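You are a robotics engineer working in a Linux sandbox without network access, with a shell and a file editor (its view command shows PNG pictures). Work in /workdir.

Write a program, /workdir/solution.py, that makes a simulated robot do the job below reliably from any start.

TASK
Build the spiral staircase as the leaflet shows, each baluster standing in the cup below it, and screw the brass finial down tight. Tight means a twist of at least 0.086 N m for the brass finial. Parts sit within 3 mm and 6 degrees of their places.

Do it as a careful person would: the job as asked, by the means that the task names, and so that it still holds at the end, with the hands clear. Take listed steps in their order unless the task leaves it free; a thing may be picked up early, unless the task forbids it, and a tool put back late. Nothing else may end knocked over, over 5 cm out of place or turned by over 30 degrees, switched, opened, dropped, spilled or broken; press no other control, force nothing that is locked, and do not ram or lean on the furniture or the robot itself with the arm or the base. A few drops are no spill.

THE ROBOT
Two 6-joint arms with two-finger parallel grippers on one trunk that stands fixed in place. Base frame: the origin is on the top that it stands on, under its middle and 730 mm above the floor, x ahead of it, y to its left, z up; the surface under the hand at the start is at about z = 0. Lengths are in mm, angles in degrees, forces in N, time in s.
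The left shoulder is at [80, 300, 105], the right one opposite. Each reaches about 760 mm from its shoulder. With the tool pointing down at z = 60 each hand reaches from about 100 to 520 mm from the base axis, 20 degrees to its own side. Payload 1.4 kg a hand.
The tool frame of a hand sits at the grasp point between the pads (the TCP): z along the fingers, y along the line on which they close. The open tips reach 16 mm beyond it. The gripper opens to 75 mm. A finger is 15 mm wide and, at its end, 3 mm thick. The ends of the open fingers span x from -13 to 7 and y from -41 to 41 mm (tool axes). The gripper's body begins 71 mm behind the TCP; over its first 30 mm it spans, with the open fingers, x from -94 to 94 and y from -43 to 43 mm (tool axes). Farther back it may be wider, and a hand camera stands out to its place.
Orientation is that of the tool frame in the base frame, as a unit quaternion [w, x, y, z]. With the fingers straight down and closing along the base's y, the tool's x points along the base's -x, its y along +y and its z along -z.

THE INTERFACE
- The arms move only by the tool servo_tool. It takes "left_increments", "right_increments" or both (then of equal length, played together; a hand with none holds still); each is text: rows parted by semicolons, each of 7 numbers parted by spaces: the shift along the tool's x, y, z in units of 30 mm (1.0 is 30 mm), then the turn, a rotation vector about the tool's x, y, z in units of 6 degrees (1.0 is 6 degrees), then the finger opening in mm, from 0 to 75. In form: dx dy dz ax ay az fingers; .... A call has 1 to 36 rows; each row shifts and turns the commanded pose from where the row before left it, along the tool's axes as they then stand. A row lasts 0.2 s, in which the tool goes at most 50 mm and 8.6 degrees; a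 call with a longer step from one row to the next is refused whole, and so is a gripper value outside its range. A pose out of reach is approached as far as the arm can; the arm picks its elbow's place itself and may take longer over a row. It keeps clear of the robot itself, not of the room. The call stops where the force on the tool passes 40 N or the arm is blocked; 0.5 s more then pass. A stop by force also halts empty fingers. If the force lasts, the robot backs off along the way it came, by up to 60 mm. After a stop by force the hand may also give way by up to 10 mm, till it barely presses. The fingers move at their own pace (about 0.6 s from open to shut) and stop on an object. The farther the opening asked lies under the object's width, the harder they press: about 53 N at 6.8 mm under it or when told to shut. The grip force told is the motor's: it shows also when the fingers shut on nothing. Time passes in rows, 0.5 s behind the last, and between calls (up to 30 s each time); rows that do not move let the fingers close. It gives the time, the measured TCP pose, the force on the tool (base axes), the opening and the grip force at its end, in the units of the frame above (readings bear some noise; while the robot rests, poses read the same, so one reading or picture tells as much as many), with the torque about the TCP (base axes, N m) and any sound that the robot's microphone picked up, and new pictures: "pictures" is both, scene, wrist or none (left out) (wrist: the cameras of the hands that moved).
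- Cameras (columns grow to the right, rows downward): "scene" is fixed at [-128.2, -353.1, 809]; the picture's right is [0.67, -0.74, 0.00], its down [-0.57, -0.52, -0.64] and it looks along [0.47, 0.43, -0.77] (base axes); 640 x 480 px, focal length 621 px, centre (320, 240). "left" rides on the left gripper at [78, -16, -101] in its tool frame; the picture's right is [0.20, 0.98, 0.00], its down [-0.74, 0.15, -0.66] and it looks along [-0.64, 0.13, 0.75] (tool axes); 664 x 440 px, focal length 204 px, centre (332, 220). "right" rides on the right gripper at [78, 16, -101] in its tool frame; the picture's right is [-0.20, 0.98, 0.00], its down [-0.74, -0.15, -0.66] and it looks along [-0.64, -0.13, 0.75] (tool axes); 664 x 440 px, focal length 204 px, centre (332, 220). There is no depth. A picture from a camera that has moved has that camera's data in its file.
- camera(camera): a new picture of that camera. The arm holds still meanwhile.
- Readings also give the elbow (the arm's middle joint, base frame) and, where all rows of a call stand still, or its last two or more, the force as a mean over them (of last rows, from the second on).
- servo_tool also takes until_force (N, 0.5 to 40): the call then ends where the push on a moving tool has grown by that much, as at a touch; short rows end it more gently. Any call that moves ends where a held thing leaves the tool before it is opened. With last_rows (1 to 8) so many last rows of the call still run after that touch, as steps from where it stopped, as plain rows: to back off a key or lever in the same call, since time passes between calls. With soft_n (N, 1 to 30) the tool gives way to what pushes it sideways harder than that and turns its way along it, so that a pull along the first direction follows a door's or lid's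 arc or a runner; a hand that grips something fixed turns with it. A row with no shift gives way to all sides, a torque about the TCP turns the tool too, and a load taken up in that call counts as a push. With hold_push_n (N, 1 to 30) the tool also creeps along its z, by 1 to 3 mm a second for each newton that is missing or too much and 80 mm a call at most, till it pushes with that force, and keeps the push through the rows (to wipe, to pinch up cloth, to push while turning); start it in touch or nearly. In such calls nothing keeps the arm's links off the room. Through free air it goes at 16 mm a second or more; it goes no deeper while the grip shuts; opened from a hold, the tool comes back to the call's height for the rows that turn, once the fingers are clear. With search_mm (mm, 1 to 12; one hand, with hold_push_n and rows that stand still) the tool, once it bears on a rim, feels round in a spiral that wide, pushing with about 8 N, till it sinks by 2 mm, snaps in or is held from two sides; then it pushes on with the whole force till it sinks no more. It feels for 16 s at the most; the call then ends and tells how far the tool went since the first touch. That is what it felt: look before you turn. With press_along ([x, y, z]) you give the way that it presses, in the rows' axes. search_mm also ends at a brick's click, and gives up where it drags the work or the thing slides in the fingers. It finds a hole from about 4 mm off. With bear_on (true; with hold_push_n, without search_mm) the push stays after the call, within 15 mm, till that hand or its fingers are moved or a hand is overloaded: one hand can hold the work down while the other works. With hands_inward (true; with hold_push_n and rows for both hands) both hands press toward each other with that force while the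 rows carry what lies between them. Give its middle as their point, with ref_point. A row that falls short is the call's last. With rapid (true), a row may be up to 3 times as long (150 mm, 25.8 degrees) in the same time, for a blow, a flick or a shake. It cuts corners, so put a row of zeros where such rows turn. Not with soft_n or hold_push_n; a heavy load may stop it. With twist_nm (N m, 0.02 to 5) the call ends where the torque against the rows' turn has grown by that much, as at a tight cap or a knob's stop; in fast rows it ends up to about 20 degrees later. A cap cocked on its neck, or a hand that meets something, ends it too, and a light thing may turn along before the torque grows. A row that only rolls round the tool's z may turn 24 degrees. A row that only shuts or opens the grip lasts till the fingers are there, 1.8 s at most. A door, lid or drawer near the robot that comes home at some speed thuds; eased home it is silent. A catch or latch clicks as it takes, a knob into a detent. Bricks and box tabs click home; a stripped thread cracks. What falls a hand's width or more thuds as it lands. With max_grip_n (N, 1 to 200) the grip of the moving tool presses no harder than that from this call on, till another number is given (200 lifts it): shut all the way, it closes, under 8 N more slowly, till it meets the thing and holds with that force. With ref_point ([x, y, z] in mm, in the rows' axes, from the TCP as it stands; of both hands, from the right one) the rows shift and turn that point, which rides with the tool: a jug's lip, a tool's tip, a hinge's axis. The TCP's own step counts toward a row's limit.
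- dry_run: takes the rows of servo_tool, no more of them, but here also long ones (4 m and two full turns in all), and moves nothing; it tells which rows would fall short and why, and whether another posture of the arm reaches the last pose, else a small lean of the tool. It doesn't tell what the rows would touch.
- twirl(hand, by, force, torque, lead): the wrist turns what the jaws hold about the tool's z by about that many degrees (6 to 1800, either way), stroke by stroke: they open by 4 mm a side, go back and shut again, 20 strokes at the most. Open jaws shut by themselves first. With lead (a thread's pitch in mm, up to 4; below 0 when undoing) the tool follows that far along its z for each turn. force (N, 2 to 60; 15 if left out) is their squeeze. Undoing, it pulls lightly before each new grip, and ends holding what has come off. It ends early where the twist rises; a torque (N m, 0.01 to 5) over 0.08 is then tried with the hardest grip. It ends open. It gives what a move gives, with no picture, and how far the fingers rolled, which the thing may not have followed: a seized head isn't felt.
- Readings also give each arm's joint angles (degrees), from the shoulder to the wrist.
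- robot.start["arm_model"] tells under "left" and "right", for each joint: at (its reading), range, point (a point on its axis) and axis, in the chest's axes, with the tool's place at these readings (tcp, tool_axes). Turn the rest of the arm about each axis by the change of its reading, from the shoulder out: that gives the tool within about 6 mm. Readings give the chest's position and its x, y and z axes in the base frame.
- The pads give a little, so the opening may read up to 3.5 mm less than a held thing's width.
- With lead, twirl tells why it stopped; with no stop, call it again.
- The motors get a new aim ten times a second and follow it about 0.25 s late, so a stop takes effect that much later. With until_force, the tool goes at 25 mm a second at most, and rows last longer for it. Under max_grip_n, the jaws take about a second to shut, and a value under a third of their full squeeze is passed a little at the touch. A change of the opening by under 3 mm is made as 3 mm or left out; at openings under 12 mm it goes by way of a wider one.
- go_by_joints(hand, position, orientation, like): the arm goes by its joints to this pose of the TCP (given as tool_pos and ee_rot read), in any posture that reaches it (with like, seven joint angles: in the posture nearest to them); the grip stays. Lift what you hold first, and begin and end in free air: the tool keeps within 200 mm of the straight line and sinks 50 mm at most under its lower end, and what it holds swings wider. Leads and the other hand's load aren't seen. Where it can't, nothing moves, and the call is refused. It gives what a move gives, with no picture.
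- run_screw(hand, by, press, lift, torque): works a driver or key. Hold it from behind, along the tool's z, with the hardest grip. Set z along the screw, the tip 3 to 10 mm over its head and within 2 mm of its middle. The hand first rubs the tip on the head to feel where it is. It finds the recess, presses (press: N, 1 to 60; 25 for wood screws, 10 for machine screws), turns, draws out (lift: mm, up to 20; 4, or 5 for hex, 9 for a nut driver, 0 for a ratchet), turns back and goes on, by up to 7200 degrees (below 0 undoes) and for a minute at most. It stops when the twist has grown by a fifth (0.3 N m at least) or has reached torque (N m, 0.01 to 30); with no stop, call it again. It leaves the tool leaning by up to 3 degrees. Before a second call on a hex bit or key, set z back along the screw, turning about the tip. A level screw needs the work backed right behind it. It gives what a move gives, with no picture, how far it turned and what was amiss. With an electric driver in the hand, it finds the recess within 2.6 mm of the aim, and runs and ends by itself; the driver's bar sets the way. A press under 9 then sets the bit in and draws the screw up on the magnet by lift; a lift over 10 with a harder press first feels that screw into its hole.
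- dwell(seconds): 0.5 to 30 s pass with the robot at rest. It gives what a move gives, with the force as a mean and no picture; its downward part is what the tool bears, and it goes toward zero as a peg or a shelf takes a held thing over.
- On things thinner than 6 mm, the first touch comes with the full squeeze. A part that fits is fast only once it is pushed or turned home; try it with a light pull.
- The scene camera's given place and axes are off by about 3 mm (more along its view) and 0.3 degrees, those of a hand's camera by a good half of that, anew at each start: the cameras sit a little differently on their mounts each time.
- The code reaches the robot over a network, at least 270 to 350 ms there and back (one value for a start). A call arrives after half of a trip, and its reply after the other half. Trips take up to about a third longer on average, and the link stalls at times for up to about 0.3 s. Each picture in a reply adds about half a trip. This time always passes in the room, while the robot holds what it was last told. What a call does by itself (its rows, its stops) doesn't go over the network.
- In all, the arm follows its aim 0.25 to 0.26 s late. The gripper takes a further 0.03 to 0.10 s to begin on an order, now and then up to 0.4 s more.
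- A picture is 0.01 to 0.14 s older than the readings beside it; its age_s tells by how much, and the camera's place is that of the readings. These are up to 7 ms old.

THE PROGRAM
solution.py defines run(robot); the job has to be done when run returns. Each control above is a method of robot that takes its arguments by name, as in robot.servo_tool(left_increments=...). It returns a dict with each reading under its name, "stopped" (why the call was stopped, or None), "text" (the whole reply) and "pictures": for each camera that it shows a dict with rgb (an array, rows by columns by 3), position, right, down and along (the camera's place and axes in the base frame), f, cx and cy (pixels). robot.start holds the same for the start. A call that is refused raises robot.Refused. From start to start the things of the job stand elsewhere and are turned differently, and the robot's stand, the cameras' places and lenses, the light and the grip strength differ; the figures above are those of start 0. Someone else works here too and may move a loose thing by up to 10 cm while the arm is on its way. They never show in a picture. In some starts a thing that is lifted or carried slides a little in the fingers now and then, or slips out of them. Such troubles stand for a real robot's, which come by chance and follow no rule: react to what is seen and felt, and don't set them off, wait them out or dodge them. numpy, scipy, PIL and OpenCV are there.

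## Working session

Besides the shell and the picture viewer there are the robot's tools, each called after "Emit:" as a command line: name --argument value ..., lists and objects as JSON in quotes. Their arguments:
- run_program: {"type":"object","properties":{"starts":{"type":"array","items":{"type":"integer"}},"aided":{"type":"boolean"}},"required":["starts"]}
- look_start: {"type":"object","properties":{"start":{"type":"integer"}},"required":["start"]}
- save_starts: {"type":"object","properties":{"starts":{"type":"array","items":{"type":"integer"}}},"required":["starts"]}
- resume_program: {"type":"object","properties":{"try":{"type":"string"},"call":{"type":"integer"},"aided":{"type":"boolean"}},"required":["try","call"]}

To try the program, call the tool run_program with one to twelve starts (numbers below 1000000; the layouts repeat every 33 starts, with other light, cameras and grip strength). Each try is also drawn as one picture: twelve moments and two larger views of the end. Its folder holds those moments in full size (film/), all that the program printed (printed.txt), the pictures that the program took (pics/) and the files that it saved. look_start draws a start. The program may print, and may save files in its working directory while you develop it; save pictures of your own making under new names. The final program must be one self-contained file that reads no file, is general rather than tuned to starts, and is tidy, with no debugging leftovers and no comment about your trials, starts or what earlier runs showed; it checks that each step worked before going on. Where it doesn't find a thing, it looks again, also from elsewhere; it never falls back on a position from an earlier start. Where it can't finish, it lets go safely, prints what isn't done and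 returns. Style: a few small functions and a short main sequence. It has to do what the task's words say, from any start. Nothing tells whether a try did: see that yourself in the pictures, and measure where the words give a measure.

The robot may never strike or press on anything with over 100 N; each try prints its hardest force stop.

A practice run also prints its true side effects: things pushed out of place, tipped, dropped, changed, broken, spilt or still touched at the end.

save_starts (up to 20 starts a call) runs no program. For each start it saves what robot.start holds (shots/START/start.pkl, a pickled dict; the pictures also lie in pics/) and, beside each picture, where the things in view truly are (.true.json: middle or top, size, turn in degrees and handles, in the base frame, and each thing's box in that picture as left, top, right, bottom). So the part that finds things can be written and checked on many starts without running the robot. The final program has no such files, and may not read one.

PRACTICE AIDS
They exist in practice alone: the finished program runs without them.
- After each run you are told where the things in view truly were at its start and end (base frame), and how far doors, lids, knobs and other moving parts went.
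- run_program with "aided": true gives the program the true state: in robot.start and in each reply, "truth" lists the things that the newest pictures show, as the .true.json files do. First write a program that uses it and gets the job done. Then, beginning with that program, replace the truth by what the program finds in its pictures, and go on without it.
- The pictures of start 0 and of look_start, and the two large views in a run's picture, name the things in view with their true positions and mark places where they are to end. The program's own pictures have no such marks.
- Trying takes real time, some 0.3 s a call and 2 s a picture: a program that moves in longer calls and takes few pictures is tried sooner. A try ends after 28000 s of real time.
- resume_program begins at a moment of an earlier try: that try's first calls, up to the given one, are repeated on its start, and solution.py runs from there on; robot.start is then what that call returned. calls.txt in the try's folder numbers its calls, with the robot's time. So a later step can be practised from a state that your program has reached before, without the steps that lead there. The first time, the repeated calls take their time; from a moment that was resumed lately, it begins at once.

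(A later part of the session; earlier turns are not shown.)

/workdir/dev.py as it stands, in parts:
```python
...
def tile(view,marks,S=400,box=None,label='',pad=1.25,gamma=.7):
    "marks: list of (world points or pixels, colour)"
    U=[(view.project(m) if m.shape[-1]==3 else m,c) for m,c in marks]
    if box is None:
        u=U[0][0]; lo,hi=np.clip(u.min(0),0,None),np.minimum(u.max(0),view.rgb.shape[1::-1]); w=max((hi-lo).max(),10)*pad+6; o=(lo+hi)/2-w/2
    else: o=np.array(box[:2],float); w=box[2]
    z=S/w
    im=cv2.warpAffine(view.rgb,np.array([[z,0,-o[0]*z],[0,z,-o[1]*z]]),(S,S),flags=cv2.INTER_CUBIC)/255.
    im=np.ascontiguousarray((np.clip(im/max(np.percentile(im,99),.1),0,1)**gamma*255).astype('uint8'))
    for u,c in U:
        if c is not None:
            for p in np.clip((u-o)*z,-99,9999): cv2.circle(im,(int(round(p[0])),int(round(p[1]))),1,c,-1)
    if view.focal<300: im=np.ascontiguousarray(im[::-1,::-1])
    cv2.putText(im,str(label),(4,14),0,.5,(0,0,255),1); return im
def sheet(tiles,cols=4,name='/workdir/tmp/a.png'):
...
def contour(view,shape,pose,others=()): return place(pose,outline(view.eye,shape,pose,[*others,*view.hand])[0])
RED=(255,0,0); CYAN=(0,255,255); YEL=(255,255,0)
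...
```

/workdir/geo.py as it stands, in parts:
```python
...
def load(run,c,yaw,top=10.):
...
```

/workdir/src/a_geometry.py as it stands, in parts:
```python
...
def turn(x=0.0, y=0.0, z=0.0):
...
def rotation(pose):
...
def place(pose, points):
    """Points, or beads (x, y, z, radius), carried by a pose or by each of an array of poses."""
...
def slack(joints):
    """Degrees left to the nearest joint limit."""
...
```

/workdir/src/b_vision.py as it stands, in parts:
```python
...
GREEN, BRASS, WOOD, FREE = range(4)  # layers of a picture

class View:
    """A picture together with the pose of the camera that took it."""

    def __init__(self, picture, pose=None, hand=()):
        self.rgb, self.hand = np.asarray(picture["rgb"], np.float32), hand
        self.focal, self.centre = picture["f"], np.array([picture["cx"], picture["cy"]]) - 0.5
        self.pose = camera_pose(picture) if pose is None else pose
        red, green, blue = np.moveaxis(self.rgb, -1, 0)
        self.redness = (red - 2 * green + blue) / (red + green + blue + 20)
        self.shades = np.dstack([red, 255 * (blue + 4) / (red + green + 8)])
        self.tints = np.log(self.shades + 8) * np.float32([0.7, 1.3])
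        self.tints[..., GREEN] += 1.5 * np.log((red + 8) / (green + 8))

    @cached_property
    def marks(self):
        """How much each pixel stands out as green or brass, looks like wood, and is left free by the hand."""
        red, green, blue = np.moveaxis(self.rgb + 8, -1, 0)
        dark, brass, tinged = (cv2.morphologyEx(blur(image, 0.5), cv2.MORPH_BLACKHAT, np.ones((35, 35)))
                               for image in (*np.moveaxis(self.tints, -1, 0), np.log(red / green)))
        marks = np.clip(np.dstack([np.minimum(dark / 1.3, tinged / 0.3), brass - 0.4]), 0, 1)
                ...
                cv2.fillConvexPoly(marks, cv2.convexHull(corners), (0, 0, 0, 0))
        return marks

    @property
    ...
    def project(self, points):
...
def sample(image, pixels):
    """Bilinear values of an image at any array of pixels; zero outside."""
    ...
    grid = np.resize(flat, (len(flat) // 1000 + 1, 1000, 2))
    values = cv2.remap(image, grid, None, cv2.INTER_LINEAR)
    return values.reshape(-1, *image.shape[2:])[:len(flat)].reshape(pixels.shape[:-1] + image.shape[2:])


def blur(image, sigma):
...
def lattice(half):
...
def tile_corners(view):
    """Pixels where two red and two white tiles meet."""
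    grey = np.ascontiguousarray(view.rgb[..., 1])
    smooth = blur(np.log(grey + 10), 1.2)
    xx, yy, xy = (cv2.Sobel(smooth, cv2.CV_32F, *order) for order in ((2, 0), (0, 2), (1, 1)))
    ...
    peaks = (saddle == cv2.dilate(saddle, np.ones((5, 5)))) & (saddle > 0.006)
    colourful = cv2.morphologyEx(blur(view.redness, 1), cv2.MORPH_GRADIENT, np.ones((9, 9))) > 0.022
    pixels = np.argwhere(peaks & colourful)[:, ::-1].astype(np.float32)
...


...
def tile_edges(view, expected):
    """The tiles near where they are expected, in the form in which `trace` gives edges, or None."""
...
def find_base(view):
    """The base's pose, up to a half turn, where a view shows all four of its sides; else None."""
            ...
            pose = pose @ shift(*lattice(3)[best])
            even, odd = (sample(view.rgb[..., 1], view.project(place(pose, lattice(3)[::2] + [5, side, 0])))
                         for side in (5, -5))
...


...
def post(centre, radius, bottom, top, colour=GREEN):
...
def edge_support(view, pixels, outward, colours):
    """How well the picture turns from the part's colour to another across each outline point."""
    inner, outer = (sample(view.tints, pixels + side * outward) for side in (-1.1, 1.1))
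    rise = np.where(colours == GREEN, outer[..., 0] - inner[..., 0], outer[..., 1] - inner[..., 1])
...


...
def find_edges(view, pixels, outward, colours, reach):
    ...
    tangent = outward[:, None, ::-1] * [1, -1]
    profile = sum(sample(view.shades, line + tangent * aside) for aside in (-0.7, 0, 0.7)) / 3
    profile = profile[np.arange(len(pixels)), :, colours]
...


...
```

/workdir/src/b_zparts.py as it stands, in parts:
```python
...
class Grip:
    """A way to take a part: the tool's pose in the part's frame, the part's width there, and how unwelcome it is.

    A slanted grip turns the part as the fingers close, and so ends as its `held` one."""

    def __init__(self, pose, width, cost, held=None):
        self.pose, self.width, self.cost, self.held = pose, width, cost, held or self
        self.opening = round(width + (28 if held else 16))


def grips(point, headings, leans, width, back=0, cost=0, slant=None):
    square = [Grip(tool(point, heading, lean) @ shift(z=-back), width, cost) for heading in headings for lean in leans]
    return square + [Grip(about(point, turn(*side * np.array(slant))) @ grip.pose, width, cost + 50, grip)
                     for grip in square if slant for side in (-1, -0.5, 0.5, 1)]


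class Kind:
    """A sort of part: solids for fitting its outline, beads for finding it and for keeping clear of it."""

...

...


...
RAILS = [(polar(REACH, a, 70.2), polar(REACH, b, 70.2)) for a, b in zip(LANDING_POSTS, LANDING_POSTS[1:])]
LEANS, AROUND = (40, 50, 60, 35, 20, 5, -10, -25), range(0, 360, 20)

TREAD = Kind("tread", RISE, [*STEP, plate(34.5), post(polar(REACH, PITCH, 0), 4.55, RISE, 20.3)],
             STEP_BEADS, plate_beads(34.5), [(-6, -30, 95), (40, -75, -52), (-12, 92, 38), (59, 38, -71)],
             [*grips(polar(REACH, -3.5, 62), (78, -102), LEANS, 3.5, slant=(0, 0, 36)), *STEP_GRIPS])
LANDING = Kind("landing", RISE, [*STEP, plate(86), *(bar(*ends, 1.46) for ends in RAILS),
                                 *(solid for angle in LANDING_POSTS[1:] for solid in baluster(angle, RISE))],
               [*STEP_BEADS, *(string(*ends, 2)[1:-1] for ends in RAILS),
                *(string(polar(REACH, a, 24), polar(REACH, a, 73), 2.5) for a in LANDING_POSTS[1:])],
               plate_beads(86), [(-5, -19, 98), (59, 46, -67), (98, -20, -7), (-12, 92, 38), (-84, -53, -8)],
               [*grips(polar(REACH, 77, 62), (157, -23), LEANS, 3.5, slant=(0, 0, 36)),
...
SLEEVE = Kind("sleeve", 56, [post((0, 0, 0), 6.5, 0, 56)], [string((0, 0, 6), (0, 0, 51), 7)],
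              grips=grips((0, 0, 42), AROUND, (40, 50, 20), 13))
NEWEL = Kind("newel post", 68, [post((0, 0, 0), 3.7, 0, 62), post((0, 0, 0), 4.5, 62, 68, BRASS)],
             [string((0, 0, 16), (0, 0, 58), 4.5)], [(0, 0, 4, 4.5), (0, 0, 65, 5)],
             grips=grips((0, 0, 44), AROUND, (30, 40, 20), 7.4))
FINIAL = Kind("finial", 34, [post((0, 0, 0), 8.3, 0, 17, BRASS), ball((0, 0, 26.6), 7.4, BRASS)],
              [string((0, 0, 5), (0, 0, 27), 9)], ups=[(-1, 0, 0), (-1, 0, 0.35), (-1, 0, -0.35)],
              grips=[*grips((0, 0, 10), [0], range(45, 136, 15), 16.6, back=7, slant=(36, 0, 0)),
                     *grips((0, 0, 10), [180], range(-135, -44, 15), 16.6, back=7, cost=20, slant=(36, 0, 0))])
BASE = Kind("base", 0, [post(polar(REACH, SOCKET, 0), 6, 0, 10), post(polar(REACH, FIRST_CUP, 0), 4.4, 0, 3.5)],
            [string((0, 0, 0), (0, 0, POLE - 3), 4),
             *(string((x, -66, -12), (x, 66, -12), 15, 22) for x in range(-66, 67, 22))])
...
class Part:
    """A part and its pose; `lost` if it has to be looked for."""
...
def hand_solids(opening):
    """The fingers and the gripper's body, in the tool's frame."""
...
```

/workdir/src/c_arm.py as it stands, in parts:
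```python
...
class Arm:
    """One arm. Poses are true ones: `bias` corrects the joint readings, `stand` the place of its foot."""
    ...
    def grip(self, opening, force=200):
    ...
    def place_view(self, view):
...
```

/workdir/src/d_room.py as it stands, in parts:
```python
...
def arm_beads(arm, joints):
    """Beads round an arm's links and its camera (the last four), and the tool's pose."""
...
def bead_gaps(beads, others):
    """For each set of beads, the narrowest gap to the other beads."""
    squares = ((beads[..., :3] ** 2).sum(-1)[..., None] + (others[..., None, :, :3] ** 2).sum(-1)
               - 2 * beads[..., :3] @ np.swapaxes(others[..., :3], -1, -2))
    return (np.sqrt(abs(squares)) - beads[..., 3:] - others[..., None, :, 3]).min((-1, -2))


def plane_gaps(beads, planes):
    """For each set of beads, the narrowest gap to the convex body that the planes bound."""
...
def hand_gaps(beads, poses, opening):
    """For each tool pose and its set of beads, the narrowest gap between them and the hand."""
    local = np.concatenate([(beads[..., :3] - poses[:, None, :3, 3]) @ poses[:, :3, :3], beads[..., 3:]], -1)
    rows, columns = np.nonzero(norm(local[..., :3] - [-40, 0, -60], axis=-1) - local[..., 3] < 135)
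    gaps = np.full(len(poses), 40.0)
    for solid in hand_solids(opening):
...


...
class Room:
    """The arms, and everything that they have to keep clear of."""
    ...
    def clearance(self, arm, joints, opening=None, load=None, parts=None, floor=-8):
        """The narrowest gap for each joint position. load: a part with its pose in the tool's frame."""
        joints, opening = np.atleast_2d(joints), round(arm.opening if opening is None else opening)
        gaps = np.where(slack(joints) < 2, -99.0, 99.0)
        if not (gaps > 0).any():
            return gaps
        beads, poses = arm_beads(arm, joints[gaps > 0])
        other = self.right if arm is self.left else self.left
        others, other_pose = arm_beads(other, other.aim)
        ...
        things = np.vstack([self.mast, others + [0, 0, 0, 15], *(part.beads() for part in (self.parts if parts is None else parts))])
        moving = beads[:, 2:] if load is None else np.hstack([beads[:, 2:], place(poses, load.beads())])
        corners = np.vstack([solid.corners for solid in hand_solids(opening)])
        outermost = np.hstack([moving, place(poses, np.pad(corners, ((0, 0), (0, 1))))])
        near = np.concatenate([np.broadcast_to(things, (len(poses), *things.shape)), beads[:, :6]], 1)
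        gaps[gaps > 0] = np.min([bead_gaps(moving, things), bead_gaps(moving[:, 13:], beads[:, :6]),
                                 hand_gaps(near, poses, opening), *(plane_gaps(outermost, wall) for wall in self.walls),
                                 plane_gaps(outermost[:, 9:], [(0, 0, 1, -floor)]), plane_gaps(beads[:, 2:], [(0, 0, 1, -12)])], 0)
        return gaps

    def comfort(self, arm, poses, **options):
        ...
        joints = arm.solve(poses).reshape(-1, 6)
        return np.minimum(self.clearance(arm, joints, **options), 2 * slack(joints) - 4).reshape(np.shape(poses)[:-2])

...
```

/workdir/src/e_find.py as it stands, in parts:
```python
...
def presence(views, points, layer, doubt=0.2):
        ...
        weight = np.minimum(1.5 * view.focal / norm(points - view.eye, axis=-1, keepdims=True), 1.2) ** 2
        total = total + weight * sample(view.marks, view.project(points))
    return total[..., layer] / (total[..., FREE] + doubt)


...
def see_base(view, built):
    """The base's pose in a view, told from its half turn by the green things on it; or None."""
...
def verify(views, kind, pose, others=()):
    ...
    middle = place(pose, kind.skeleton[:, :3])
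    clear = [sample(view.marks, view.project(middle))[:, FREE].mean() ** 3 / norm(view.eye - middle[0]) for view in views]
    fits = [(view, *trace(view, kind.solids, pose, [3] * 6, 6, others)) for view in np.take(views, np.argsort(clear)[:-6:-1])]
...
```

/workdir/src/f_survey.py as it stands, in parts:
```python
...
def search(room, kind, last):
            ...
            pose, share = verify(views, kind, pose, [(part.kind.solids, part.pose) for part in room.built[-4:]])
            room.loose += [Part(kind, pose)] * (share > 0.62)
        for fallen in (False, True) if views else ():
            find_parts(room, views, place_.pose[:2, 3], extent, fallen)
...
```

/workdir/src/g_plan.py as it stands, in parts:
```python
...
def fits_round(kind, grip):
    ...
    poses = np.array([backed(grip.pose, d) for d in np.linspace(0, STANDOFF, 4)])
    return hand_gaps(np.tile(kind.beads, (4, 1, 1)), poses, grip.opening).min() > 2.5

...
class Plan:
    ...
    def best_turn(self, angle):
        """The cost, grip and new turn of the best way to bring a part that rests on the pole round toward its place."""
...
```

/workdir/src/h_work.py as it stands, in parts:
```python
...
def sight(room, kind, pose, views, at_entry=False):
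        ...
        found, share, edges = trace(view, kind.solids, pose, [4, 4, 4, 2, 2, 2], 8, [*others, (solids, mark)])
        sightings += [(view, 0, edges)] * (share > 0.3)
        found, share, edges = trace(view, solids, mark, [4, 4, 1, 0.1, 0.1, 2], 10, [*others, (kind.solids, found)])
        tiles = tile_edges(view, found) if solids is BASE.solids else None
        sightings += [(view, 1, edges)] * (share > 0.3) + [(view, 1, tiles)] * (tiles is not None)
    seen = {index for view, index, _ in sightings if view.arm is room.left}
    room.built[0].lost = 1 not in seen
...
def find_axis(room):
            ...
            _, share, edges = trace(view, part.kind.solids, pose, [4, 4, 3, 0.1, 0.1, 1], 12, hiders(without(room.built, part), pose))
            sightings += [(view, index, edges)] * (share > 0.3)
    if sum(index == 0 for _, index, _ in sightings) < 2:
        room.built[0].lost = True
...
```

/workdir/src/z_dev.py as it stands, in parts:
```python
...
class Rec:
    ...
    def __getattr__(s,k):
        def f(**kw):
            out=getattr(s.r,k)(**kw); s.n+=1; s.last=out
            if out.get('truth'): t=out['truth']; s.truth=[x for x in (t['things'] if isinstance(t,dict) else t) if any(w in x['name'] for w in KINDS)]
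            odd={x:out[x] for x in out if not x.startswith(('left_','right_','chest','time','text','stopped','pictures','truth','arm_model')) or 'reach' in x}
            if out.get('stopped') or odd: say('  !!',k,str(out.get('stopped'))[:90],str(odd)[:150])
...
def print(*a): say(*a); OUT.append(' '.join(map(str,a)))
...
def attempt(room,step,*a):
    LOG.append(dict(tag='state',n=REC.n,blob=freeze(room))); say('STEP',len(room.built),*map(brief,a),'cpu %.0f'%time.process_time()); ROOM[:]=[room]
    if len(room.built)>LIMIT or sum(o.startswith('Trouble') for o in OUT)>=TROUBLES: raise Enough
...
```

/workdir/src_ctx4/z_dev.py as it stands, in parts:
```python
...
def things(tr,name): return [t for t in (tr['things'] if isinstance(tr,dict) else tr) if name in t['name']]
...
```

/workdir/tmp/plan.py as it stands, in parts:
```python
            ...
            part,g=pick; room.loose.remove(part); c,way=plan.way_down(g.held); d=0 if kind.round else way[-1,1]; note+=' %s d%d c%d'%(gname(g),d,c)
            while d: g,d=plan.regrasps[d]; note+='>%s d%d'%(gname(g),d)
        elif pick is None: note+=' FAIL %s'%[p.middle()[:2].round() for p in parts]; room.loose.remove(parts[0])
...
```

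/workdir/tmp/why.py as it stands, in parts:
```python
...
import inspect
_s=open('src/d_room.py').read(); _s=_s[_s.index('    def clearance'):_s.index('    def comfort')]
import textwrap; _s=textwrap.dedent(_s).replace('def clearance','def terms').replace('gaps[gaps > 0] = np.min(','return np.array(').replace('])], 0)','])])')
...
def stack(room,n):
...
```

```bash
cd /workdir && cat > tmp/sub.py <<'EOF'
def sub(f,a,b,n=1):
    f='/workdir/src/'+f if '/' not in f else f
    s=open(f).read(); assert s.count(a)==n,(f,a,s.count(a)); open(f,'w').write(s.replace(a,b))
EOF
python - <<'EOF'
exec(open('tmp/sub.py').read())
V='b_vision.py'
sub(V,'''class View:
''','''def shades(rgb):
    """For green and for brass, a value that is low on a part and higher beside it."""
    red, green, blue = np.moveaxis(rgb, -1, 0)
    return np.stack([red, 255 * (blue + 4) / (red + green + 8)], -1)


def tints(rgb):
    """The shades, made independent of how bright the light is."""
    values = np.log(shades(rgb) + 8) * np.float32([0.7, 1.3])
    values[..., GREEN] += 1.5 * np.log((rgb[..., 0] + 8) / (rgb[..., 1] + 8))
    return values


class View:
''')
sub(V,'np.asarray(picture["rgb"], np.float32), hand','np.ascontiguousarray(picture["rgb"], np.uint8), hand')
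sub(V,'''        red, green, blue = np.moveaxis(self.rgb, -1, 0)
        self.redness = (red - 2 * green + blue) / (red + green + blue + 20)
        self.shades = np.dstack([red, 255 * (blue + 4) / (red + green + 8)])
        self.tints = np.log(self.shades + 8) * np.float32([0.7, 1.3])
        self.tints[..., GREEN] += 1.5 * np.log((red + 8) / (green + 8))
''','')
sub(V,'np.moveaxis(self.rgb + 8, -1, 0)','np.moveaxis(np.float32(self.rgb) + 8, -1, 0)')
sub(V,'np.moveaxis(self.tints, -1, 0)','np.moveaxis(tints(np.float32(self.rgb)), -1, 0)')
sub(V,'''        return marks
''','''        return np.uint8(255 * marks)

    def marks_at(self, points):
        return sample(self.marks, self.project(points)) / 255
''')
sub(V,'values = cv2.remap(image, grid, None, cv2.INTER_LINEAR)','values = np.float32(cv2.remap(image, grid, None, cv2.INTER_LINEAR))')
sub(V,'''    grey = np.ascontiguousarray(view.rgb[..., 1])
''','''    red, grey, blue = cv2.split(np.float32(view.rgb))
''')
sub(V,'''    colourful = cv2.morphologyEx(blur(view.redness, 1), cv2''','''    redness = blur((red - 2 * grey + blue) / (red + grey + blue + 20), 1)
    colourful = cv2.morphologyEx(redness, cv2''')
sub(V,'''sample(view.rgb[..., 1], view.project(place(pose, lattice(3)[::2] + [5, side, 0])))''','''sample(view.rgb, view.project(place(pose, lattice(3)[::2] + [5, side, 0])))[:, 1]''')
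sub(V,'sample(view.tints, pixels + side * outward)','tints(sample(view.rgb, pixels + side * outward))')
sub(V,'sum(sample(view.shades, line + tangent * aside) for aside in (-0.7, 0, 0.7)) / 3','sum(shades(sample(view.rgb, line + tangent * aside)) for aside in (-0.7, 0, 0.7)) / 3')
sub('e_find.py','sample(view.marks, view.project(points))','view.marks_at(points)')
sub('e_find.py','sample(view.marks, view.project(middle))','view.marks_at(middle)')
sub('d_room.py','''        return np.minimum(self.clearance(arm, joints, **options), 2 * slack(joints) - 4).reshape(np.shape(poses)[:-2])''','''        return np.minimum(self.clearance(arm, joints, **options), 2 * slack(joints) - 4).reshape(np.shape(poses)[:-2])''')
sub('d_room.py','''        gaps = np.where(slack(joints) < 2, -99.0, 99.0)
        if not (gaps > 0).any():
            return gaps
        beads, poses = arm_beads(arm, joints[gaps > 0])
        other =''','''        other =''')
sub('d_room.py','''        moving = beads[:, 2:] if load is None else np.hstack([beads[:, 2:], place(poses, load.beads())])
        corners = np.vstack([solid.corners for solid in hand_solids(opening)])
        outermost = np.hstack([moving, place(poses, np.pad(corners, ((0, 0), (0, 1))))])
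        near = np.concatenate([np.broadcast_to(things, (len(poses), *things.shape)), beads[:, :6]], 1)
        gaps[gaps > 0] = np.min([bead_gaps(moving, things), bead_gaps(moving[:, 13:], beads[:, :6]),
                                 hand_gaps(near, poses, opening), *(plane_gaps(outermost, wall) for wall in self.walls),
                                 plane_gaps(outermost[:, 9:], [(0, 0, 1, -floor)]), plane_gaps(beads[:, 2:], [(0, 0, 1, -12)])], 0)
        return gaps
''','''        corners = np.pad(np.vstack([solid.corners for solid in hand_solids(opening)]), ((0, 0), (0, 1)))
        gaps, possible = np.full(len(joints), -99.0), np.flatnonzero(slack(joints) >= 2)
        for first in range(0, len(possible), 64):
            beads, poses = arm_beads(arm, joints[possible[first:first + 64]])
            moving = beads[:, 2:] if load is None else np.hstack([beads[:, 2:], place(poses, load.beads())])
            outermost = np.hstack([moving, place(poses, corners)])
            gaps[possible[first:first + 64]] = np.min([
                bead_gaps(moving, things), bead_gaps(moving[:, 13:], beads[:, :6]),
                hand_gaps(things, poses, opening), hand_gaps(beads[:, :6], poses, opening),
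                plane_gaps(outermost[:, 9:], [(0, 0, 1, -floor)]), plane_gaps(beads[:, 2:], [(0, 0, 1, -12)]),
                *(plane_gaps(outermost, wall) for wall in self.walls)], 0)
        return gaps
''')
sub('d_room.py','''    squares = ((beads[..., :3] ** 2).sum(-1)[..., None] + (others[..., None, :, :3] ** 2).sum(-1)
               - 2 * beads[..., :3] @ np.swapaxes(others[..., :3], -1, -2))
    return (np.sqrt(abs(squares)) - beads[..., 3:] - others[..., None, :, 3]).min((-1, -2))
''','''    beads, others = np.float32(beads), np.float32(others)
    squares = ((beads[..., :3] ** 2).sum(-1)[..., None] + (others[..., None, :, :3] ** 2).sum(-1)
               - 2 * beads[..., :3] @ np.swapaxes(others[..., :3], -1, -2))
    return ((np.sqrt(abs(squares)) - others[..., None, :, 3]).min(-1) - beads[..., 3]).min(-1)
''')
sub('d_room.py','''    local = np.concatenate([(beads[..., :3] - poses[:, None, :3, 3]) @ poses[:, :3, :3], beads[..., 3:]], -1)
    rows, columns = np.nonzero(norm(local[..., :3] - [-40, 0, -60], axis=-1) - local[..., 3] < 135)
''','''    local = place(inv(poses), beads)
    rows, columns = np.nonzero((abs(local[..., :3] - [-44, 0, -60]) - local[..., 3:] < [72, 75, 96]).all(-1))
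''')
sub('d_room.py','gaps = np.full(len(poses), 40.0)','gaps = np.full(len(poses), 40.0)')
sub('g_plan.py','hand_gaps(np.tile(kind.beads, (4, 1, 1)), poses, grip.opening)','hand_gaps(kind.beads, poses, grip.opening)')
P='b_zparts.py'
sub(P,'''    A slanted grip turns the part as the fingers close, and so ends as its `held` one."""

    def __init__(self, pose, width, cost, held=None):
        self.pose, self.width, self.cost, self.held = pose, width, cost, held or self
        self.opening = round(width + (28 if held else 16))
''','''    Once the fingers have closed it counts as its `held` grip: a slanted one turns the part, a round part has no front."""

    def __init__(self, pose, width, cost, held=None, play=16):
        self.pose, self.width, self.cost, self.held, self.opening = pose, width, cost, held or self, round(width + play)
''')
sub(P,'cost + 50, grip)','cost + 50, grip, 28)')
sub(P,'''class Kind:
''','''def round_grips(height, width, leans, back=0):
    """The grips on a round part: from all sides as it stands, and from above as it lies."""
    standing = grips((0, 0, height), [0], leans, width, back)
    return [*standing, *(Grip(turn(z=a) @ grip.pose, width, 0, grip) for grip in standing for a in range(20, 360, 20)),
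            *grips((0, 0, height), [0], range(60, 136, 15), width, 7, 10, slant=(36, 0, 0)),
            *grips((0, 0, height), [180], range(-135, -44, 15), width, 7, 20, slant=(36, 0, 0))]


class Kind:
''')
sub(P,'LEANS, AROUND = (40, 50, 60, 35, 20, 5, -10, -25), range(0, 360, 20)','LEANS = (40, 50, 60, 35, 20, 5, -10, -25)')
sub(P,'grips((0, 0, 42), AROUND, (40, 50, 20), 13)','round_grips(42, 13, (40, 50, 20))')
sub(P,'grips((0, 0, 44), AROUND, (30, 40, 20), 7.4)','round_grips(44, 7.4, (30, 40, 20))')
sub(P,'''[*grips((0, 0, 10), [0], range(45, 136, 15), 16.6, back=7, slant=(36, 0, 0)),
                     *grips((0, 0, 10), [180], range(-135, -44, 15), 16.6, back=7, cost=20, slant=(36, 0, 0))])''','round_grips(10, 16.6, (45,), 7))')
H='h_work.py'
sub(H,'''        sightings += [(view, 0, edges)] * (share > 0.3)
''','''        sightings.append((view, 0, edges if share > 0.3 else None))
''')
sub(H,'''        tiles = tile_edges(view, found) if solids is BASE.solids else None
        sightings += [(view, 1, edges)] * (share > 0.3) + [(view, 1, tiles)] * (tiles is not None)
''','''        sightings.append((view, 1, edges if share > 0.3 else None))
        sightings.append((view, 1, tile_edges(view, found) if solids is BASE.solids else None))
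    sightings = [sighting for sighting in sightings if sighting[2] is not None]
''')
sub(H,'''            sightings += [(view, index, edges)] * (share > 0.3)
''','''            if share > 0.3:
                sightings.append((view, index, edges))
''')
sub('f_survey.py','''            room.loose += [Part(kind, pose)] * (share > 0.62)
''','''            if share > kind.share:
                room.loose.append(Part(kind, pose))
''')
sub('z_dev.py',"'truth','arm_model')) or","'truth','arm_model','taken','left j','right j')) or")
sub('z_dev.py',"s.n+=1; s.last=out","s.n+=1; s.last=out if 'time_s' in out else s.last")
sub('z_dev.py',"'cpu %.0f'%time.process_time()","'cpu %.0f mem %d'%(time.process_time(),__import__('resource').getrusage(0).ru_maxrss/1e3)")
sub('/workdir/dev.py',"cv2.warpAffine(view.rgb,","cv2.warpAffine(np.float32(view.rgb),")
sub('/workdir/tmp/plan.py',"while d: g,d=plan.regrasps[d];","while d: _,g,d=plan.best_turn(d);")
EOF
for s in 0 2 7 14 20 25; do echo == $s; grep -v '!!' runs/026_start$s/log.txt | cut -c1-150 | grep -v "^ *File\|^    [a-z_]" | awk '/walls/{p=1} p' | head -$([ $s = 20 ] && echo 36 || echo 15); done
```

```text
== 0
  98   272 walls [np.float64(458.0), np.float64(518.0), np.float64(518.0), np.float64(200.0), np.float64(208.0), np.float64(350.0)] -37.0 base [372.9 
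  98   272 left [-0.3  0.2  0.5  2.5 -0.3 -2.9] [11.8  0.2 -5.7] [ 0.3 -0.8  0. ]
  98   272 right [ 1.   0.5  0.6 -1.1  2.4  0. ] [ 0.8  1.1 -2.9] [-0.  -1.1  0. ]
  98   272     base [372.9 126.7 109. ] y-83 T[373 125 109] y-83 t0
  98   272     landing [108.9  95.3  33. ] y108 T[109  94  33] y107 t11
  98   272     tread [111.4 -75.8  34.1] y101 T[110 -76  35] y100 t17
  98   272     tread [364.2 -31.5  40.9] y-90 T[362 -32  42] y-90 t0
  98   272     tread [272.5 -32.9  40.8] y-90 T[270 -32  42] y-90 t0
  98   272     tread [456.8 -31.5  41.1] y-90 T[454 -32  42] y-90 t0
  98   272     tread [ 246.7 -137.8   38.4] y-1 T[ 245 -138   38] y-1 t18
  98   272     tread [417.4 307.6  36.6] y-98 T[419 306  36] y-98 t23
  98   272     sleeve [241.7 121.1  33.1] y8 T[242 120  33] y-90 t0
  98   272     newel [243.4  71.2  39. ] y23 T[242  70  39] y-90 t0
  98   272     finial [241.  229.9   8.4] y-109 T[240 227  12] y-90 t115
  98   272     tread [ 610.  -124.3   32.5] y46 T[ 606 -128   35] y47 t17
== 2
 158   427 walls [np.float64(750.0), np.float64(512.0), np.float64(512.0), np.float64(-92.0), np.float64(-84.0), np.float64(58.0)] 275.0 base [358.1 4
 158   427 left [ 0.5 -0.4  0.3  0.9  1.5  4.2] [ 3.6 -4.9  1.7] [-0.2  0.1  0. ]
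 158   427 right [0. 0. 0. 0. 0. 0.] [0. 0. 0.] [0. 0. 0.]
 158   427     base [358.1 414.8 109. ] y-83 T[359 420 109] y-83 t0
 158   427     landing [398.6 658.6  31.6] y122 T[397 666  33] y122 t11
 158   427     tread [179.5 677.8  35.1] y-69 T[181 683  35] y-69 t17
 158   427     tread [219.9 254.5  37.9] y-122 T[222 257  38] y-122 t12
 158   427     tread [ 95.5 483.3  35.2] y105 T[ 97 486  35] y105 t17
 158   427     tread [317.3 171.8  45.7] y-92 T[324 153  40] y-90 t17
 158   427     tread [362.1 260.2  40.6] y-90 T[362 268  42] y-90 t0
 158   427     tread [323.9 146.3  37.4] y-90 T[324 153  40] y-90 t17
 158   427     tread [454.2 262.   41.7] y-90 T[454 268  42] y-90 t0
 158   427     sleeve [239.4 414.5  34.3] y13 T[242 420  33] y-90 t0
 158   427     newel [243.4 366.2  37.8] y22 T[242 370  39] y-90 t0
 158   427 STEP 1 newel post cpu 30
== 7
  89   218 walls [np.float64(450.0), np.float64(529.0), np.float64(529.0), np.float64(201.0), np.float64(209.0), np.float64(351.0)] -30.0 base [396.1 
  89   218 left [-0.1  0.6  1.2  1.3 -1.4  1.2] [12.   2.6 -0.7] [ 0.3 -1.   0. ]
  89   218 right [-0.5  0.3  0.5  1.4 -1.6 -1. ] [ 7.3 -2.6 -5.1] [-0.4 -0.7  0. ]
  89   218     base [396.1 113.5 109. ] y-91 T[396 115 109] y-91 t0
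  89   218     landing [437.2 272.6  32.4] y155 T[438 273  33] y155 t11
  89   218     tread [223.9 306.6  41.4] y-74 T[224 306  40] y-74 t5
  89   218     tread [363.8 -33.9  41.3] y-90 T[362 -32  42] y-90 t0
  89   218     tread [454.4 -34.1  41.1] y-90 T[454 -32  42] y-90 t0
  89   218     tread [223.9  11.1  34.8] y-1 T[225  12  36] y-1 t24
  89   218     tread [134.7 124.3  32.6] y114 T[136 125  35] y115 t17
  89   218     tread [ 240.2 -138.4   36.9] y95 T[ 240 -137   38] y95 t22
  89   218     tread [ 465.5 -122.7   37.8] y41 T[ 463 -123   40] y41 t17
  89   218     sleeve [242.8 119.2  32.7] y2 T[242 120  33] y-90 t0
  89   218     newel [243.5  71.1  33.3] y-1 T[242  70  39] y-90 t0
  89   218     finial [326.3 281.1  11. ] y-49 T[322 278  14] y153 t93
== 14
  90   225 walls [np.float64(454.0), np.float64(526.0), np.float64(526.0), np.float64(201.0), np.float64(209.0), np.float64(351.0)] -70.0 base [393.2 
  90   225 left [-0.7  0.3 -0.1 -1.5 -3.   2.2] [-2.1  5.9 -2.8] [ 0.2 -0.5 -0. ]
  90   225 right [ 0.3  0.4  0.4  0.6  0.3 -3.7] [ 9.1  0.4 -2. ] [-0.5 -0.5 -0. ]
  90   225     base [393.2 121.5 109. ] y-90 T[389 121 109] y-90 t0
  90   225     landing [284.  277.7  38.1] y111 T[280 277  38] y111 t11
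  90   225     tread [173.3 198.5  33. ] y-30 T[169 199  35] y-30 t17
  90   225     tread [103.1 -85.1  32.8] y3 T[ 99 -85  35] y3 t17
  90   225     tread [ 366.7 -130.4   40.9] y-90 T[ 362 -129   42] y-90 t0
  90   225     tread [ 274.3 -130.6   40.4] y-90 T[ 270 -129   42] y-90 t0
  90   225     tread [274.6 -32.7  40.4] y-90 T[270 -32  42] y-90 t0
  90   225     tread [383.2 -36.2  39.7] y157 T[379 -36  40] y157 t17
  90   225     tread [ 475.5 -141.6   39.3] y29 T[ 469 -140   41] y29 t17
  90   225     sleeve [246.4 121.4  32.3] y17 T[242 120  33] y-90 t0
  90   225     newel [246.4  71.4  35.1] y-1 T[242  70  39] y-90 t0
  90   225     finial [192.2 -19.5   5.6] y-53 T[188 -19   9] y-161 t93
== 20
 148   431 walls [np.float64(446.0), np.float64(535.0), np.float64(535.0), np.float64(212.0), np.float64(220.0), np.float64(362.0)] -93.0 base [393.2 
 148   431 left [ 0.2 -0.1  0.2 -0.3 -0.2 -2.5] [ 4.4 -6.9 -1.9] [-0.1 -0.4  0. ]
 148   431 right [ 0.4  0.4 -0.7  2.4  1.6 -0.4] [ 9.4 -3.5 -5.1] [-0.2 -0.6  0. ]
 148   431     base [393.2 122.1 109. ] y-93 T[389 128 109] y-93 t0
 148   431     landing [452.4 287.8  35. ] y-48 T[448 294  34] y-48 t14
 148   431     tread [218.7  15.9  37.1] y5 T[214  21  37] y5 t17
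 148   431     tread [ 363.3 -152.3   39.2] y-88 T[ 364 -146   40] y-88 t17
 148   431     tread [282.9 332.9  36.1] y-115 T[278 338  37] y-114 t16
 148   431     tread [ 267.5 -107.6   40.1] y-7 T[ 262 -101   41] y-7 t9
 148   431     tread [458.7 -38.7  42.2] y-90 T[454 -32  42] y-90 t0
 148   431     tread [112.4 176.2  33. ] y42 T[109 181  35] y42 t17
 148   431     sleeve [245.9 114.8  32.6] y21 T[242 120  33] y-90 t0
 148   431     newel [246.6  63.2  37.3] y24 T[242  70  39] y-90 t0
 148   431     finial [165.9 255.4   8.4] y178 T[165 260   9] y5 t93
 148   431 STEP 1 newel post cpu 46
 148   431 take  left newel@[247.  63.   3.] -120/40
 152     0    refit newel [245.4  64.9  35.9] y23 T[242  70  39] y-90 t0 lag[-1.2  1.4 -2.5] Lt0.55 Lt0.36 Lt0.46 Ln0.83
 154     0    refit newel [245.1  64.7  35.8] y23 T[242  70  39] y-90 t0 lag[-0.6  0.7 -0.8] Ln0.75
 157     0 Trouble: the newel post is not where it was.
 157     0 steady  left
 158   459 steady  right
 159   461 STEP 1 newel post cpu 50
 159   461 search  newel post [245.3  64.7  38.8]
 177   511    found; missing ['tread']
 177   511    found; missing ['tread']
 177   511 take  left newel@[244.  62.   1.] -80/40
 181     0    refit newel [249.8  52.3  40.1] y-1 T[242  70  39] y-96 t0 lag[-0.6  0.7 -2. ] Lt0.09 Lt0.38 Lt0.20 Ln0.76
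 183     0    refit newel [249.   52.1  41. ] y-0 T[242  70  39] y-96 t0 lag[-0.9  1.2 -2.2] Ln0.74
 186     0    refit newel [248.7  52.2  42.7] y-1 T[242  70  39] y-96 t0 lag[-0.2 -0.3  1.2] Ln0.72
 191     0    took hand[1.  1.2 2. ][-0.5  0.2 -0.9] w5.3 Ln0.92
 191     0 STEP 1 newel post cpu 63
 191     0 thread   150.0
 196   586    watch 2 [  22.5 -251.3  114.5] [-118.2   29.3   83. ]
 198     0 Traceback (most recent call last):
          ~~~~^^^^^
    ~~~~~^^^^^^
== 25
  93   231 walls [np.float64(646.0), np.float64(521.0), np.float64(521.0), np.float64(200.0), np.float64(208.0), np.float64(350.0)] 51.0 base [351.9 3
  93   231 left [-1.3  0.7 -0.6 -0.8  0.6 -1.4] [ -8.8 -12.3  -3.7] [-0.2 -1.1 -0. ]
  93   231 right [ 1.3  0.2  0.4 -1.7 -1.4  1.9] [  5.6 -18.4   0.6] [-0.9 -0.6  0. ]
  93   231     base [351.9 322.6 109. ] y-179 T[357 325 109] y180 t0
  93   231     landing [446.2 516.3  34.4] y-120 T[456 517  33] y-121 t11
  93   231     tread [154.9 141.2  34.1] y-161 T[155 149  35] y-163 t17
  93   231     tread [453.9 167.3  41.6] y-89 T[454 168  42] y-90 t0
  93   231     tread [362.2 165.2  41.1] y-89 T[362 168  42] y-90 t0
  93   231     tread [272.1  64.8  39.7] y-89 T[270  71  42] y-90 t0
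  93   231     tread [282.5 578.7  33.1] y166 T[294 582  35] y164 t17
  93   231     tread [138.9 380.   34.1] y-160 T[149 386  35] y-162 t17
  93   231     tread [535.7  19.1  34. ] y102 T[530  18  35] y101 t17
  93   231     sleeve [237.  314.5  32.8] y2 T[242 320  33] y-90 t0
  93   231     newel [238.7 264.1  35.7] y-4 T[242 270  39] y-90 t0
  93   231     finial [340.4  72.6  13.4] y144 T[340  76  14] y-4 t93
```

```bash
cd /workdir && cat >> dev.py <<'EOF'
KINDS=dict(tread=TREAD,landing=LANDING,sleeve=SLEEVE,newel=NEWEL,finial=FINIAL,base=BASE)
class Run:
    "a run of the dev build: its log and pictures"
    def __init__(s,name):
        s.dir=glob.glob('/workdir/runs/%s'%name)[0]; s.L=pickle.load(open(s.dir+'/log.pkl','rb')); s.V={e['n']:e for e in s.L if e['tag']=='view'}; s.T=[e for e in s.L if e['tag']=='trace']; s.cache={}
    def pic(s,n):
        f='%s/pics/%03d_%s'%(s.dir,*n); p=json.load(open(f+'.json')); p['rgb']=np.array(Image.open(f+'.png').convert('RGB')); return p
    def view(s,n):
        e=s.V[n]; v=View(s.pic(n),e['pose'],[(hand_solids(e['op']),e['hand'])]); v.n=n; v.joints=e['q']; v.opening=e['op']; return v
    def room(s,n=None):
        e=[e for e in s.L if e['tag']=='state' and (n is None or e['n']>=n)][0]; S=pickle.loads(e['blob']); part=lambda p:p and Part(KINDS[p[0]],p[1],p[2]); room=Room.__new__(Room); room.dice=np.random.default_rng(0); arms=[]
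        for d in S['arms']:
            a=Arm.__new__(Arm); a.__dict__.update(d); a.load=part(d['load']); a.hold=a.load and a.load.kind.grips[d['hold']]; arms.append(a)
        room.left,room.right=room.arms=tuple(arms); room.loose=[part(p) for p in S['loose']]; room.built=[part(p) for p in S['built']]; room.walls=S['walls']; room.mast=S['mast']; room.n=e['n']; return room
    def views(s,room,lo=0,hi=None):
        out=[]
        for n in s.V:
            if lo<=n[0]<=(room.n if hi is None else hi): v=s.view(n); v.arm=room.arms[n[1]=='right']; out.append(v.arm.place_view(v))
        return out
    def show(s,calls,S=320,cols=4,pad=1.5):
        out=[]
        for n in [n for n in s.V if n[0] in calls]:
            v=s.view(n); T=[e for e in s.T if e['n']==n][-3:]; M=[]
            for e in T:
                v.pose=e['vpose']; so=[post((0,0,0),2.7,-e['len'],0,BRASS)] if e['kind']=='rod' else KINDS[e['kind']].solids
                M+=[(contour(v,so,e['fit']),RED),(contour(v,so,e['prior'])[::3],CYAN)]
            out.append(tile(v,[(np.vstack([m for m,_ in M]),None),*M],S,label='%d%s %s'%(n[0],n[1][0],' '.join('%.2f'%e['share'] for e in T)),pad=pad) if M else tile(v,[],S,box=(0,-112,664),label=n))
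        sheet(out,cols)
EOF
cat > tmp/t5.py <<'EOF'
exec(open('dev.py').read())
for name in sys.argv[1:]:
    R=Run(name); room=R.room(); V=R.views(room); out=[]
    for v in V:
        b=find_base(v)
        if b is not None:
            d=inv(room.base)@b; d=d@turn(z=180*(d[0,0]<0)); out.append('%d%s%s %s %.1f'%(v.n[0],v.n[1][0],'' if see_base(v,[]) is not None else '?',d[:3,3].round(1),norm(rotation(d))))
        else: out.append('%d%s-'%(v.n[0],v.n[1][0]))
    print(name,'; '.join(out))
EOF
python tmp/t5.py 026_start20 026_start2 026_start14 026_start25 | cut -c1-1100; python -c "
exec(open('dev.py').read()); R=Run('026_start20'); R.show([152,154,157,181,183,186,191,197])"
```

```text
Traceback (most recent call last):
  File "/workdir/tmp/t5.py", line 3, in <module>
    R=Run(name); room=R.room(); V=R.views(room); out=[]
                                  ~~~~~~~^^^^^^
  File "<string>", line 59, in views
  File "<string>", line 50, in view
  File "<string>", line 48, in pic
FileNotFoundError: [Errno 2] No such file or directory: '/workdir/runs/026_start20/pics/016_left.json'
Traceback (most recent call last):
  File "<string>", line 2, in <module>
    exec(open('dev.py').read()); R=Run('026_start20'); R.show([152,154,157,181,183,186,191,197])
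                                                       ~~~~~~^^^^^^^^^^^^^^^^^^^^^^^^^^^^^^^^^^^
  File "<string>", line 64, in show
  File "<string>", line 50, in view
  File "<string>", line 48, in pic
FileNotFoundError: [Errno 2] No such file or directory: '/workdir/runs/026_start20/pics/154_left.json'
```

View /workdir/tmp/a.png

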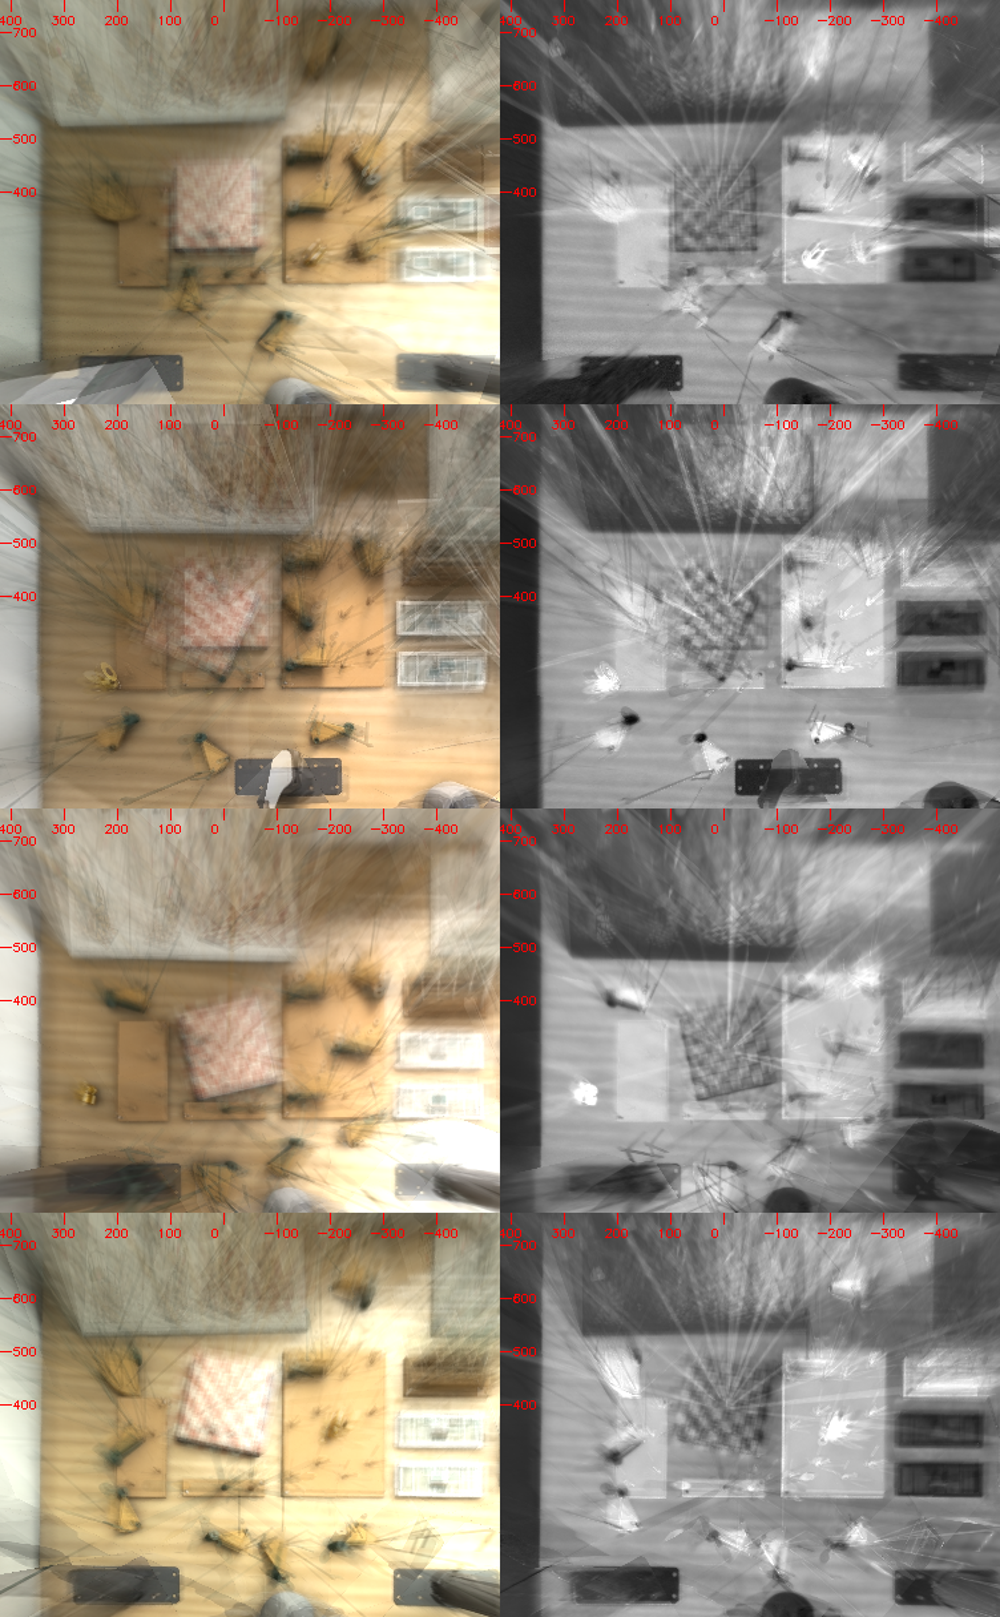

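```bash
cd /workdir && ls runs/026_start20/pics | grep png | tr '\n' ' '; echo; grep camera runs/026_start20/calls.txt | awk '{print $1}' | tr '\n' ' '
```

```text
000_left.png 000_right.png 000_scene.png 001_scene.png 002_left.png 003_right.png 020_left.png 024_left.png 031_right.png 035_right.png 039_right.png 046_left.png 051_left.png 055_left.png 059_left.png 063_left.png 067_left.png 071_left.png 075_left.png 079_left.png 082_left.png 090_right.png 095_right.png 099_right.png 102_right.png 106_right.png 109_right.png 117_right.png 121_right.png 124_right.png 132_left.png 135_left.png 139_left.png 146_left.png 149_left.png 152_left.png 160_left.png 164_left.png 167_left.png 175_left.png 178_left.png 181_left.png 188_left.png 190_left.png 194_left.png 200_left.png 203_left.png 207_left.png 210_left.png 214_left.png 221_left.png 223_left.png 226_left.png 232_left.png 238_left.png 239_right.png 
1 2 3 16 19 24 27 30 35 39 42 45 48 51 54 57 60 63 69 73 76 79 82 85 91 94 97 103 106 109 115 118 121 127 131 134 140 143 146 152 154 157 163 166 169 172 175 181 183 186 191 197 198 
```

```bash
cd /workdir && python - <<'EOF'
exec(open('tmp/sub.py').read())
sub('/workdir/dev.py',"s.cache={}\n","s.files=dict(zip(list(s.V)[::-1],sorted((f[:-4] for f in glob.glob(s.dir+'/pics/*t.png')),key=lambda f:-int(f.split('/')[-1].split('_')[0]))))\n")
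sub('/workdir/dev.py',"f='%s/pics/%03d_%s'%(s.dir,*n);","f=s.files[n]; assert f.endswith(n[1]);")
EOF
python tmp/t5.py 026_start20 026_start2 026_start14 026_start25 | cut -c1-1100; python -c "
exec(open('dev.py').read()); R=Run('026_start20'); R.show([152,154,157,181,183,186,191,197])"
```

```text
026_start20 2l [-0.2 -1.4  0.8] 0.2; 3r-; 16l [ 0.1 -1.  -0.9] 0.2; 19l-; 24r-; 27r [ 1.3 -3.  -4.3] 0.5; 30r-; 35l [-0.5  0.2  1.3] 0.1; 39l-; 42l [-0.7  1.2  0. ] 0.2; 45l? [-0.  -0.   0.9] 0.1; 48l [ 0.   0.1 -0.6] 0.1; 51l [ 0.9 -0.1  1.7] 0.3; 54l [-0.2  0.7 -0.3] 0.1; 57l [0.  0.1 0. ] 0.1; 60l [ 0.2 -0.5 -0.3] 0.1; 63l [ 1.   0.3 -0.3] 0.2; 69r [0.4 0.6 0. ] 0.1; 73r [-0.4  0.   1.4] 0.2; 76r-; 79r [-0.9  0.1 -0.2] 0.1; 82r [ 1.2 -0.5 -0.4] 0.2; 85r [-0.3  0.1 -0.3] 0.0; 91r-; 94r-; 97r-; 103l [ 1.2 -1.7  0.1] 0.3; 106l-; 109l-; 115l-; 118l-; 121l-; 127l-; 131l-; 134l-; 140l [0.2 0.5 0.5] 0.2; 143l [1.  0.5 0.8] 0.2; 146l [-0.1  1.4  0.3] 0.3
026_start2 2l [-0.2 -1.9  0.7] 0.3; 3r-; 16l [ 0.5  0.4 -0.6] 0.2; 19l [-0.1 -0.9 -1.6] 0.3; 22l [ 0.5 -0.1 -0.8] 0.2; 25l [-0.5 -0.  -0. ] 0.0; 28l-; 33r-; 36r-; 41l-; 45l-; 49l [-0.9 -0.   0.9] 0.2; 52l [0.3 0.5 0.3] 0.2; 55l [0.5 0.4 0.6] 0.2; 58l [ 1.5  1.  -0.5] 0.3; 61l [ 0.7 -0.4  1.1] 0.1; 66r-; 69r-; 72r-; 75r-; 78r-; 81r-; 84r-; 87r-; 90r-; 93r-; 99l-; 103l-; 106l-; 112l-; 115l [ 1.3  0.3 -1. ] 0.2; 118l-; 124l [0.5 0.3 0.7] 0.2; 128l-; 131l-; 137l-; 140l-; 143l [ 0.  -1.3  0.2] 0.3; 149l [-0.9  1.3 -0.3] 0.1; 153l [0.6 0.4 0.6] 0.1; 156l [0.1 0.3 1.2] 0.2
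026_start14 2l-; 3r-; 16l [ 0.2 -2.  -1.4] 0.3; 19l-; 22l [1.2 0.3 0.2] 0.1; 27r-; 30r [ 0.7  0.6 -4.3] 0.5; 33r-; 38l [ 0.8 -0.3  1.1] 0.3; 42l [0.3 0.4 0.6] 0.2; 45l [-0.   0.5  0.6] 0.2; 48l [-0.1  0.2  0.8] 0.2; 51l-; 54l [-0.3  0.5 -0. ] 0.1; 57l [0.2 0.3 0.3] 0.1; 60l [-0.4 -0.7 -0.5] 0.2; 63l [-0.   0.5 -0.1] 0.1; 68r [ 0.2 -0.1 -0.2] 0.1; 72r [0.1 0.2 0.1] 0.0; 76r-; 79r [-0.3 -0.8 -0.4] 0.1; 82r [-0.   0.3  0.5] 0.1; 85r-; 88r [-0.1  0.6  0.2] 0.1
026_start25 2l [-0.   0.8  0.7] 0.1; 3r-; 16l [ 0.8 -0.1 -0.4] 0.2; 19l [ 0.6  0.7 -1.3] 0.3; 22l-; 25l [ 0.  -0.3 -0.6] 0.1; 28l-; 33r-; 36r-; 39r-; 44l [ 0.2 -1.6  0.9] 0.2; 48l-; 51l [-0.8  0.   0.3] 0.2; 54l [-0.5 -0.2  0.8] 0.2; 57l [ 0.1 -0.1 -0.5] 0.2; 60l [-0.4  0.2  0.1] 0.2; 63l [-0.3  0.2  0. ] 0.1; 69r [ 0.5 -0.1 -0.1] 0.0; 72r-; 75r-; 78r? [-1.3  0.5  0.8] 0.2; 81r [-0.2  0.2  0.1] 0.2; 84r [-0.8  0.4 -0.2] 0.1; 87r [ 2.5 -0.7 -0. ] 0.2; 90r [-1.5  0.2  0. ] 0.2
```

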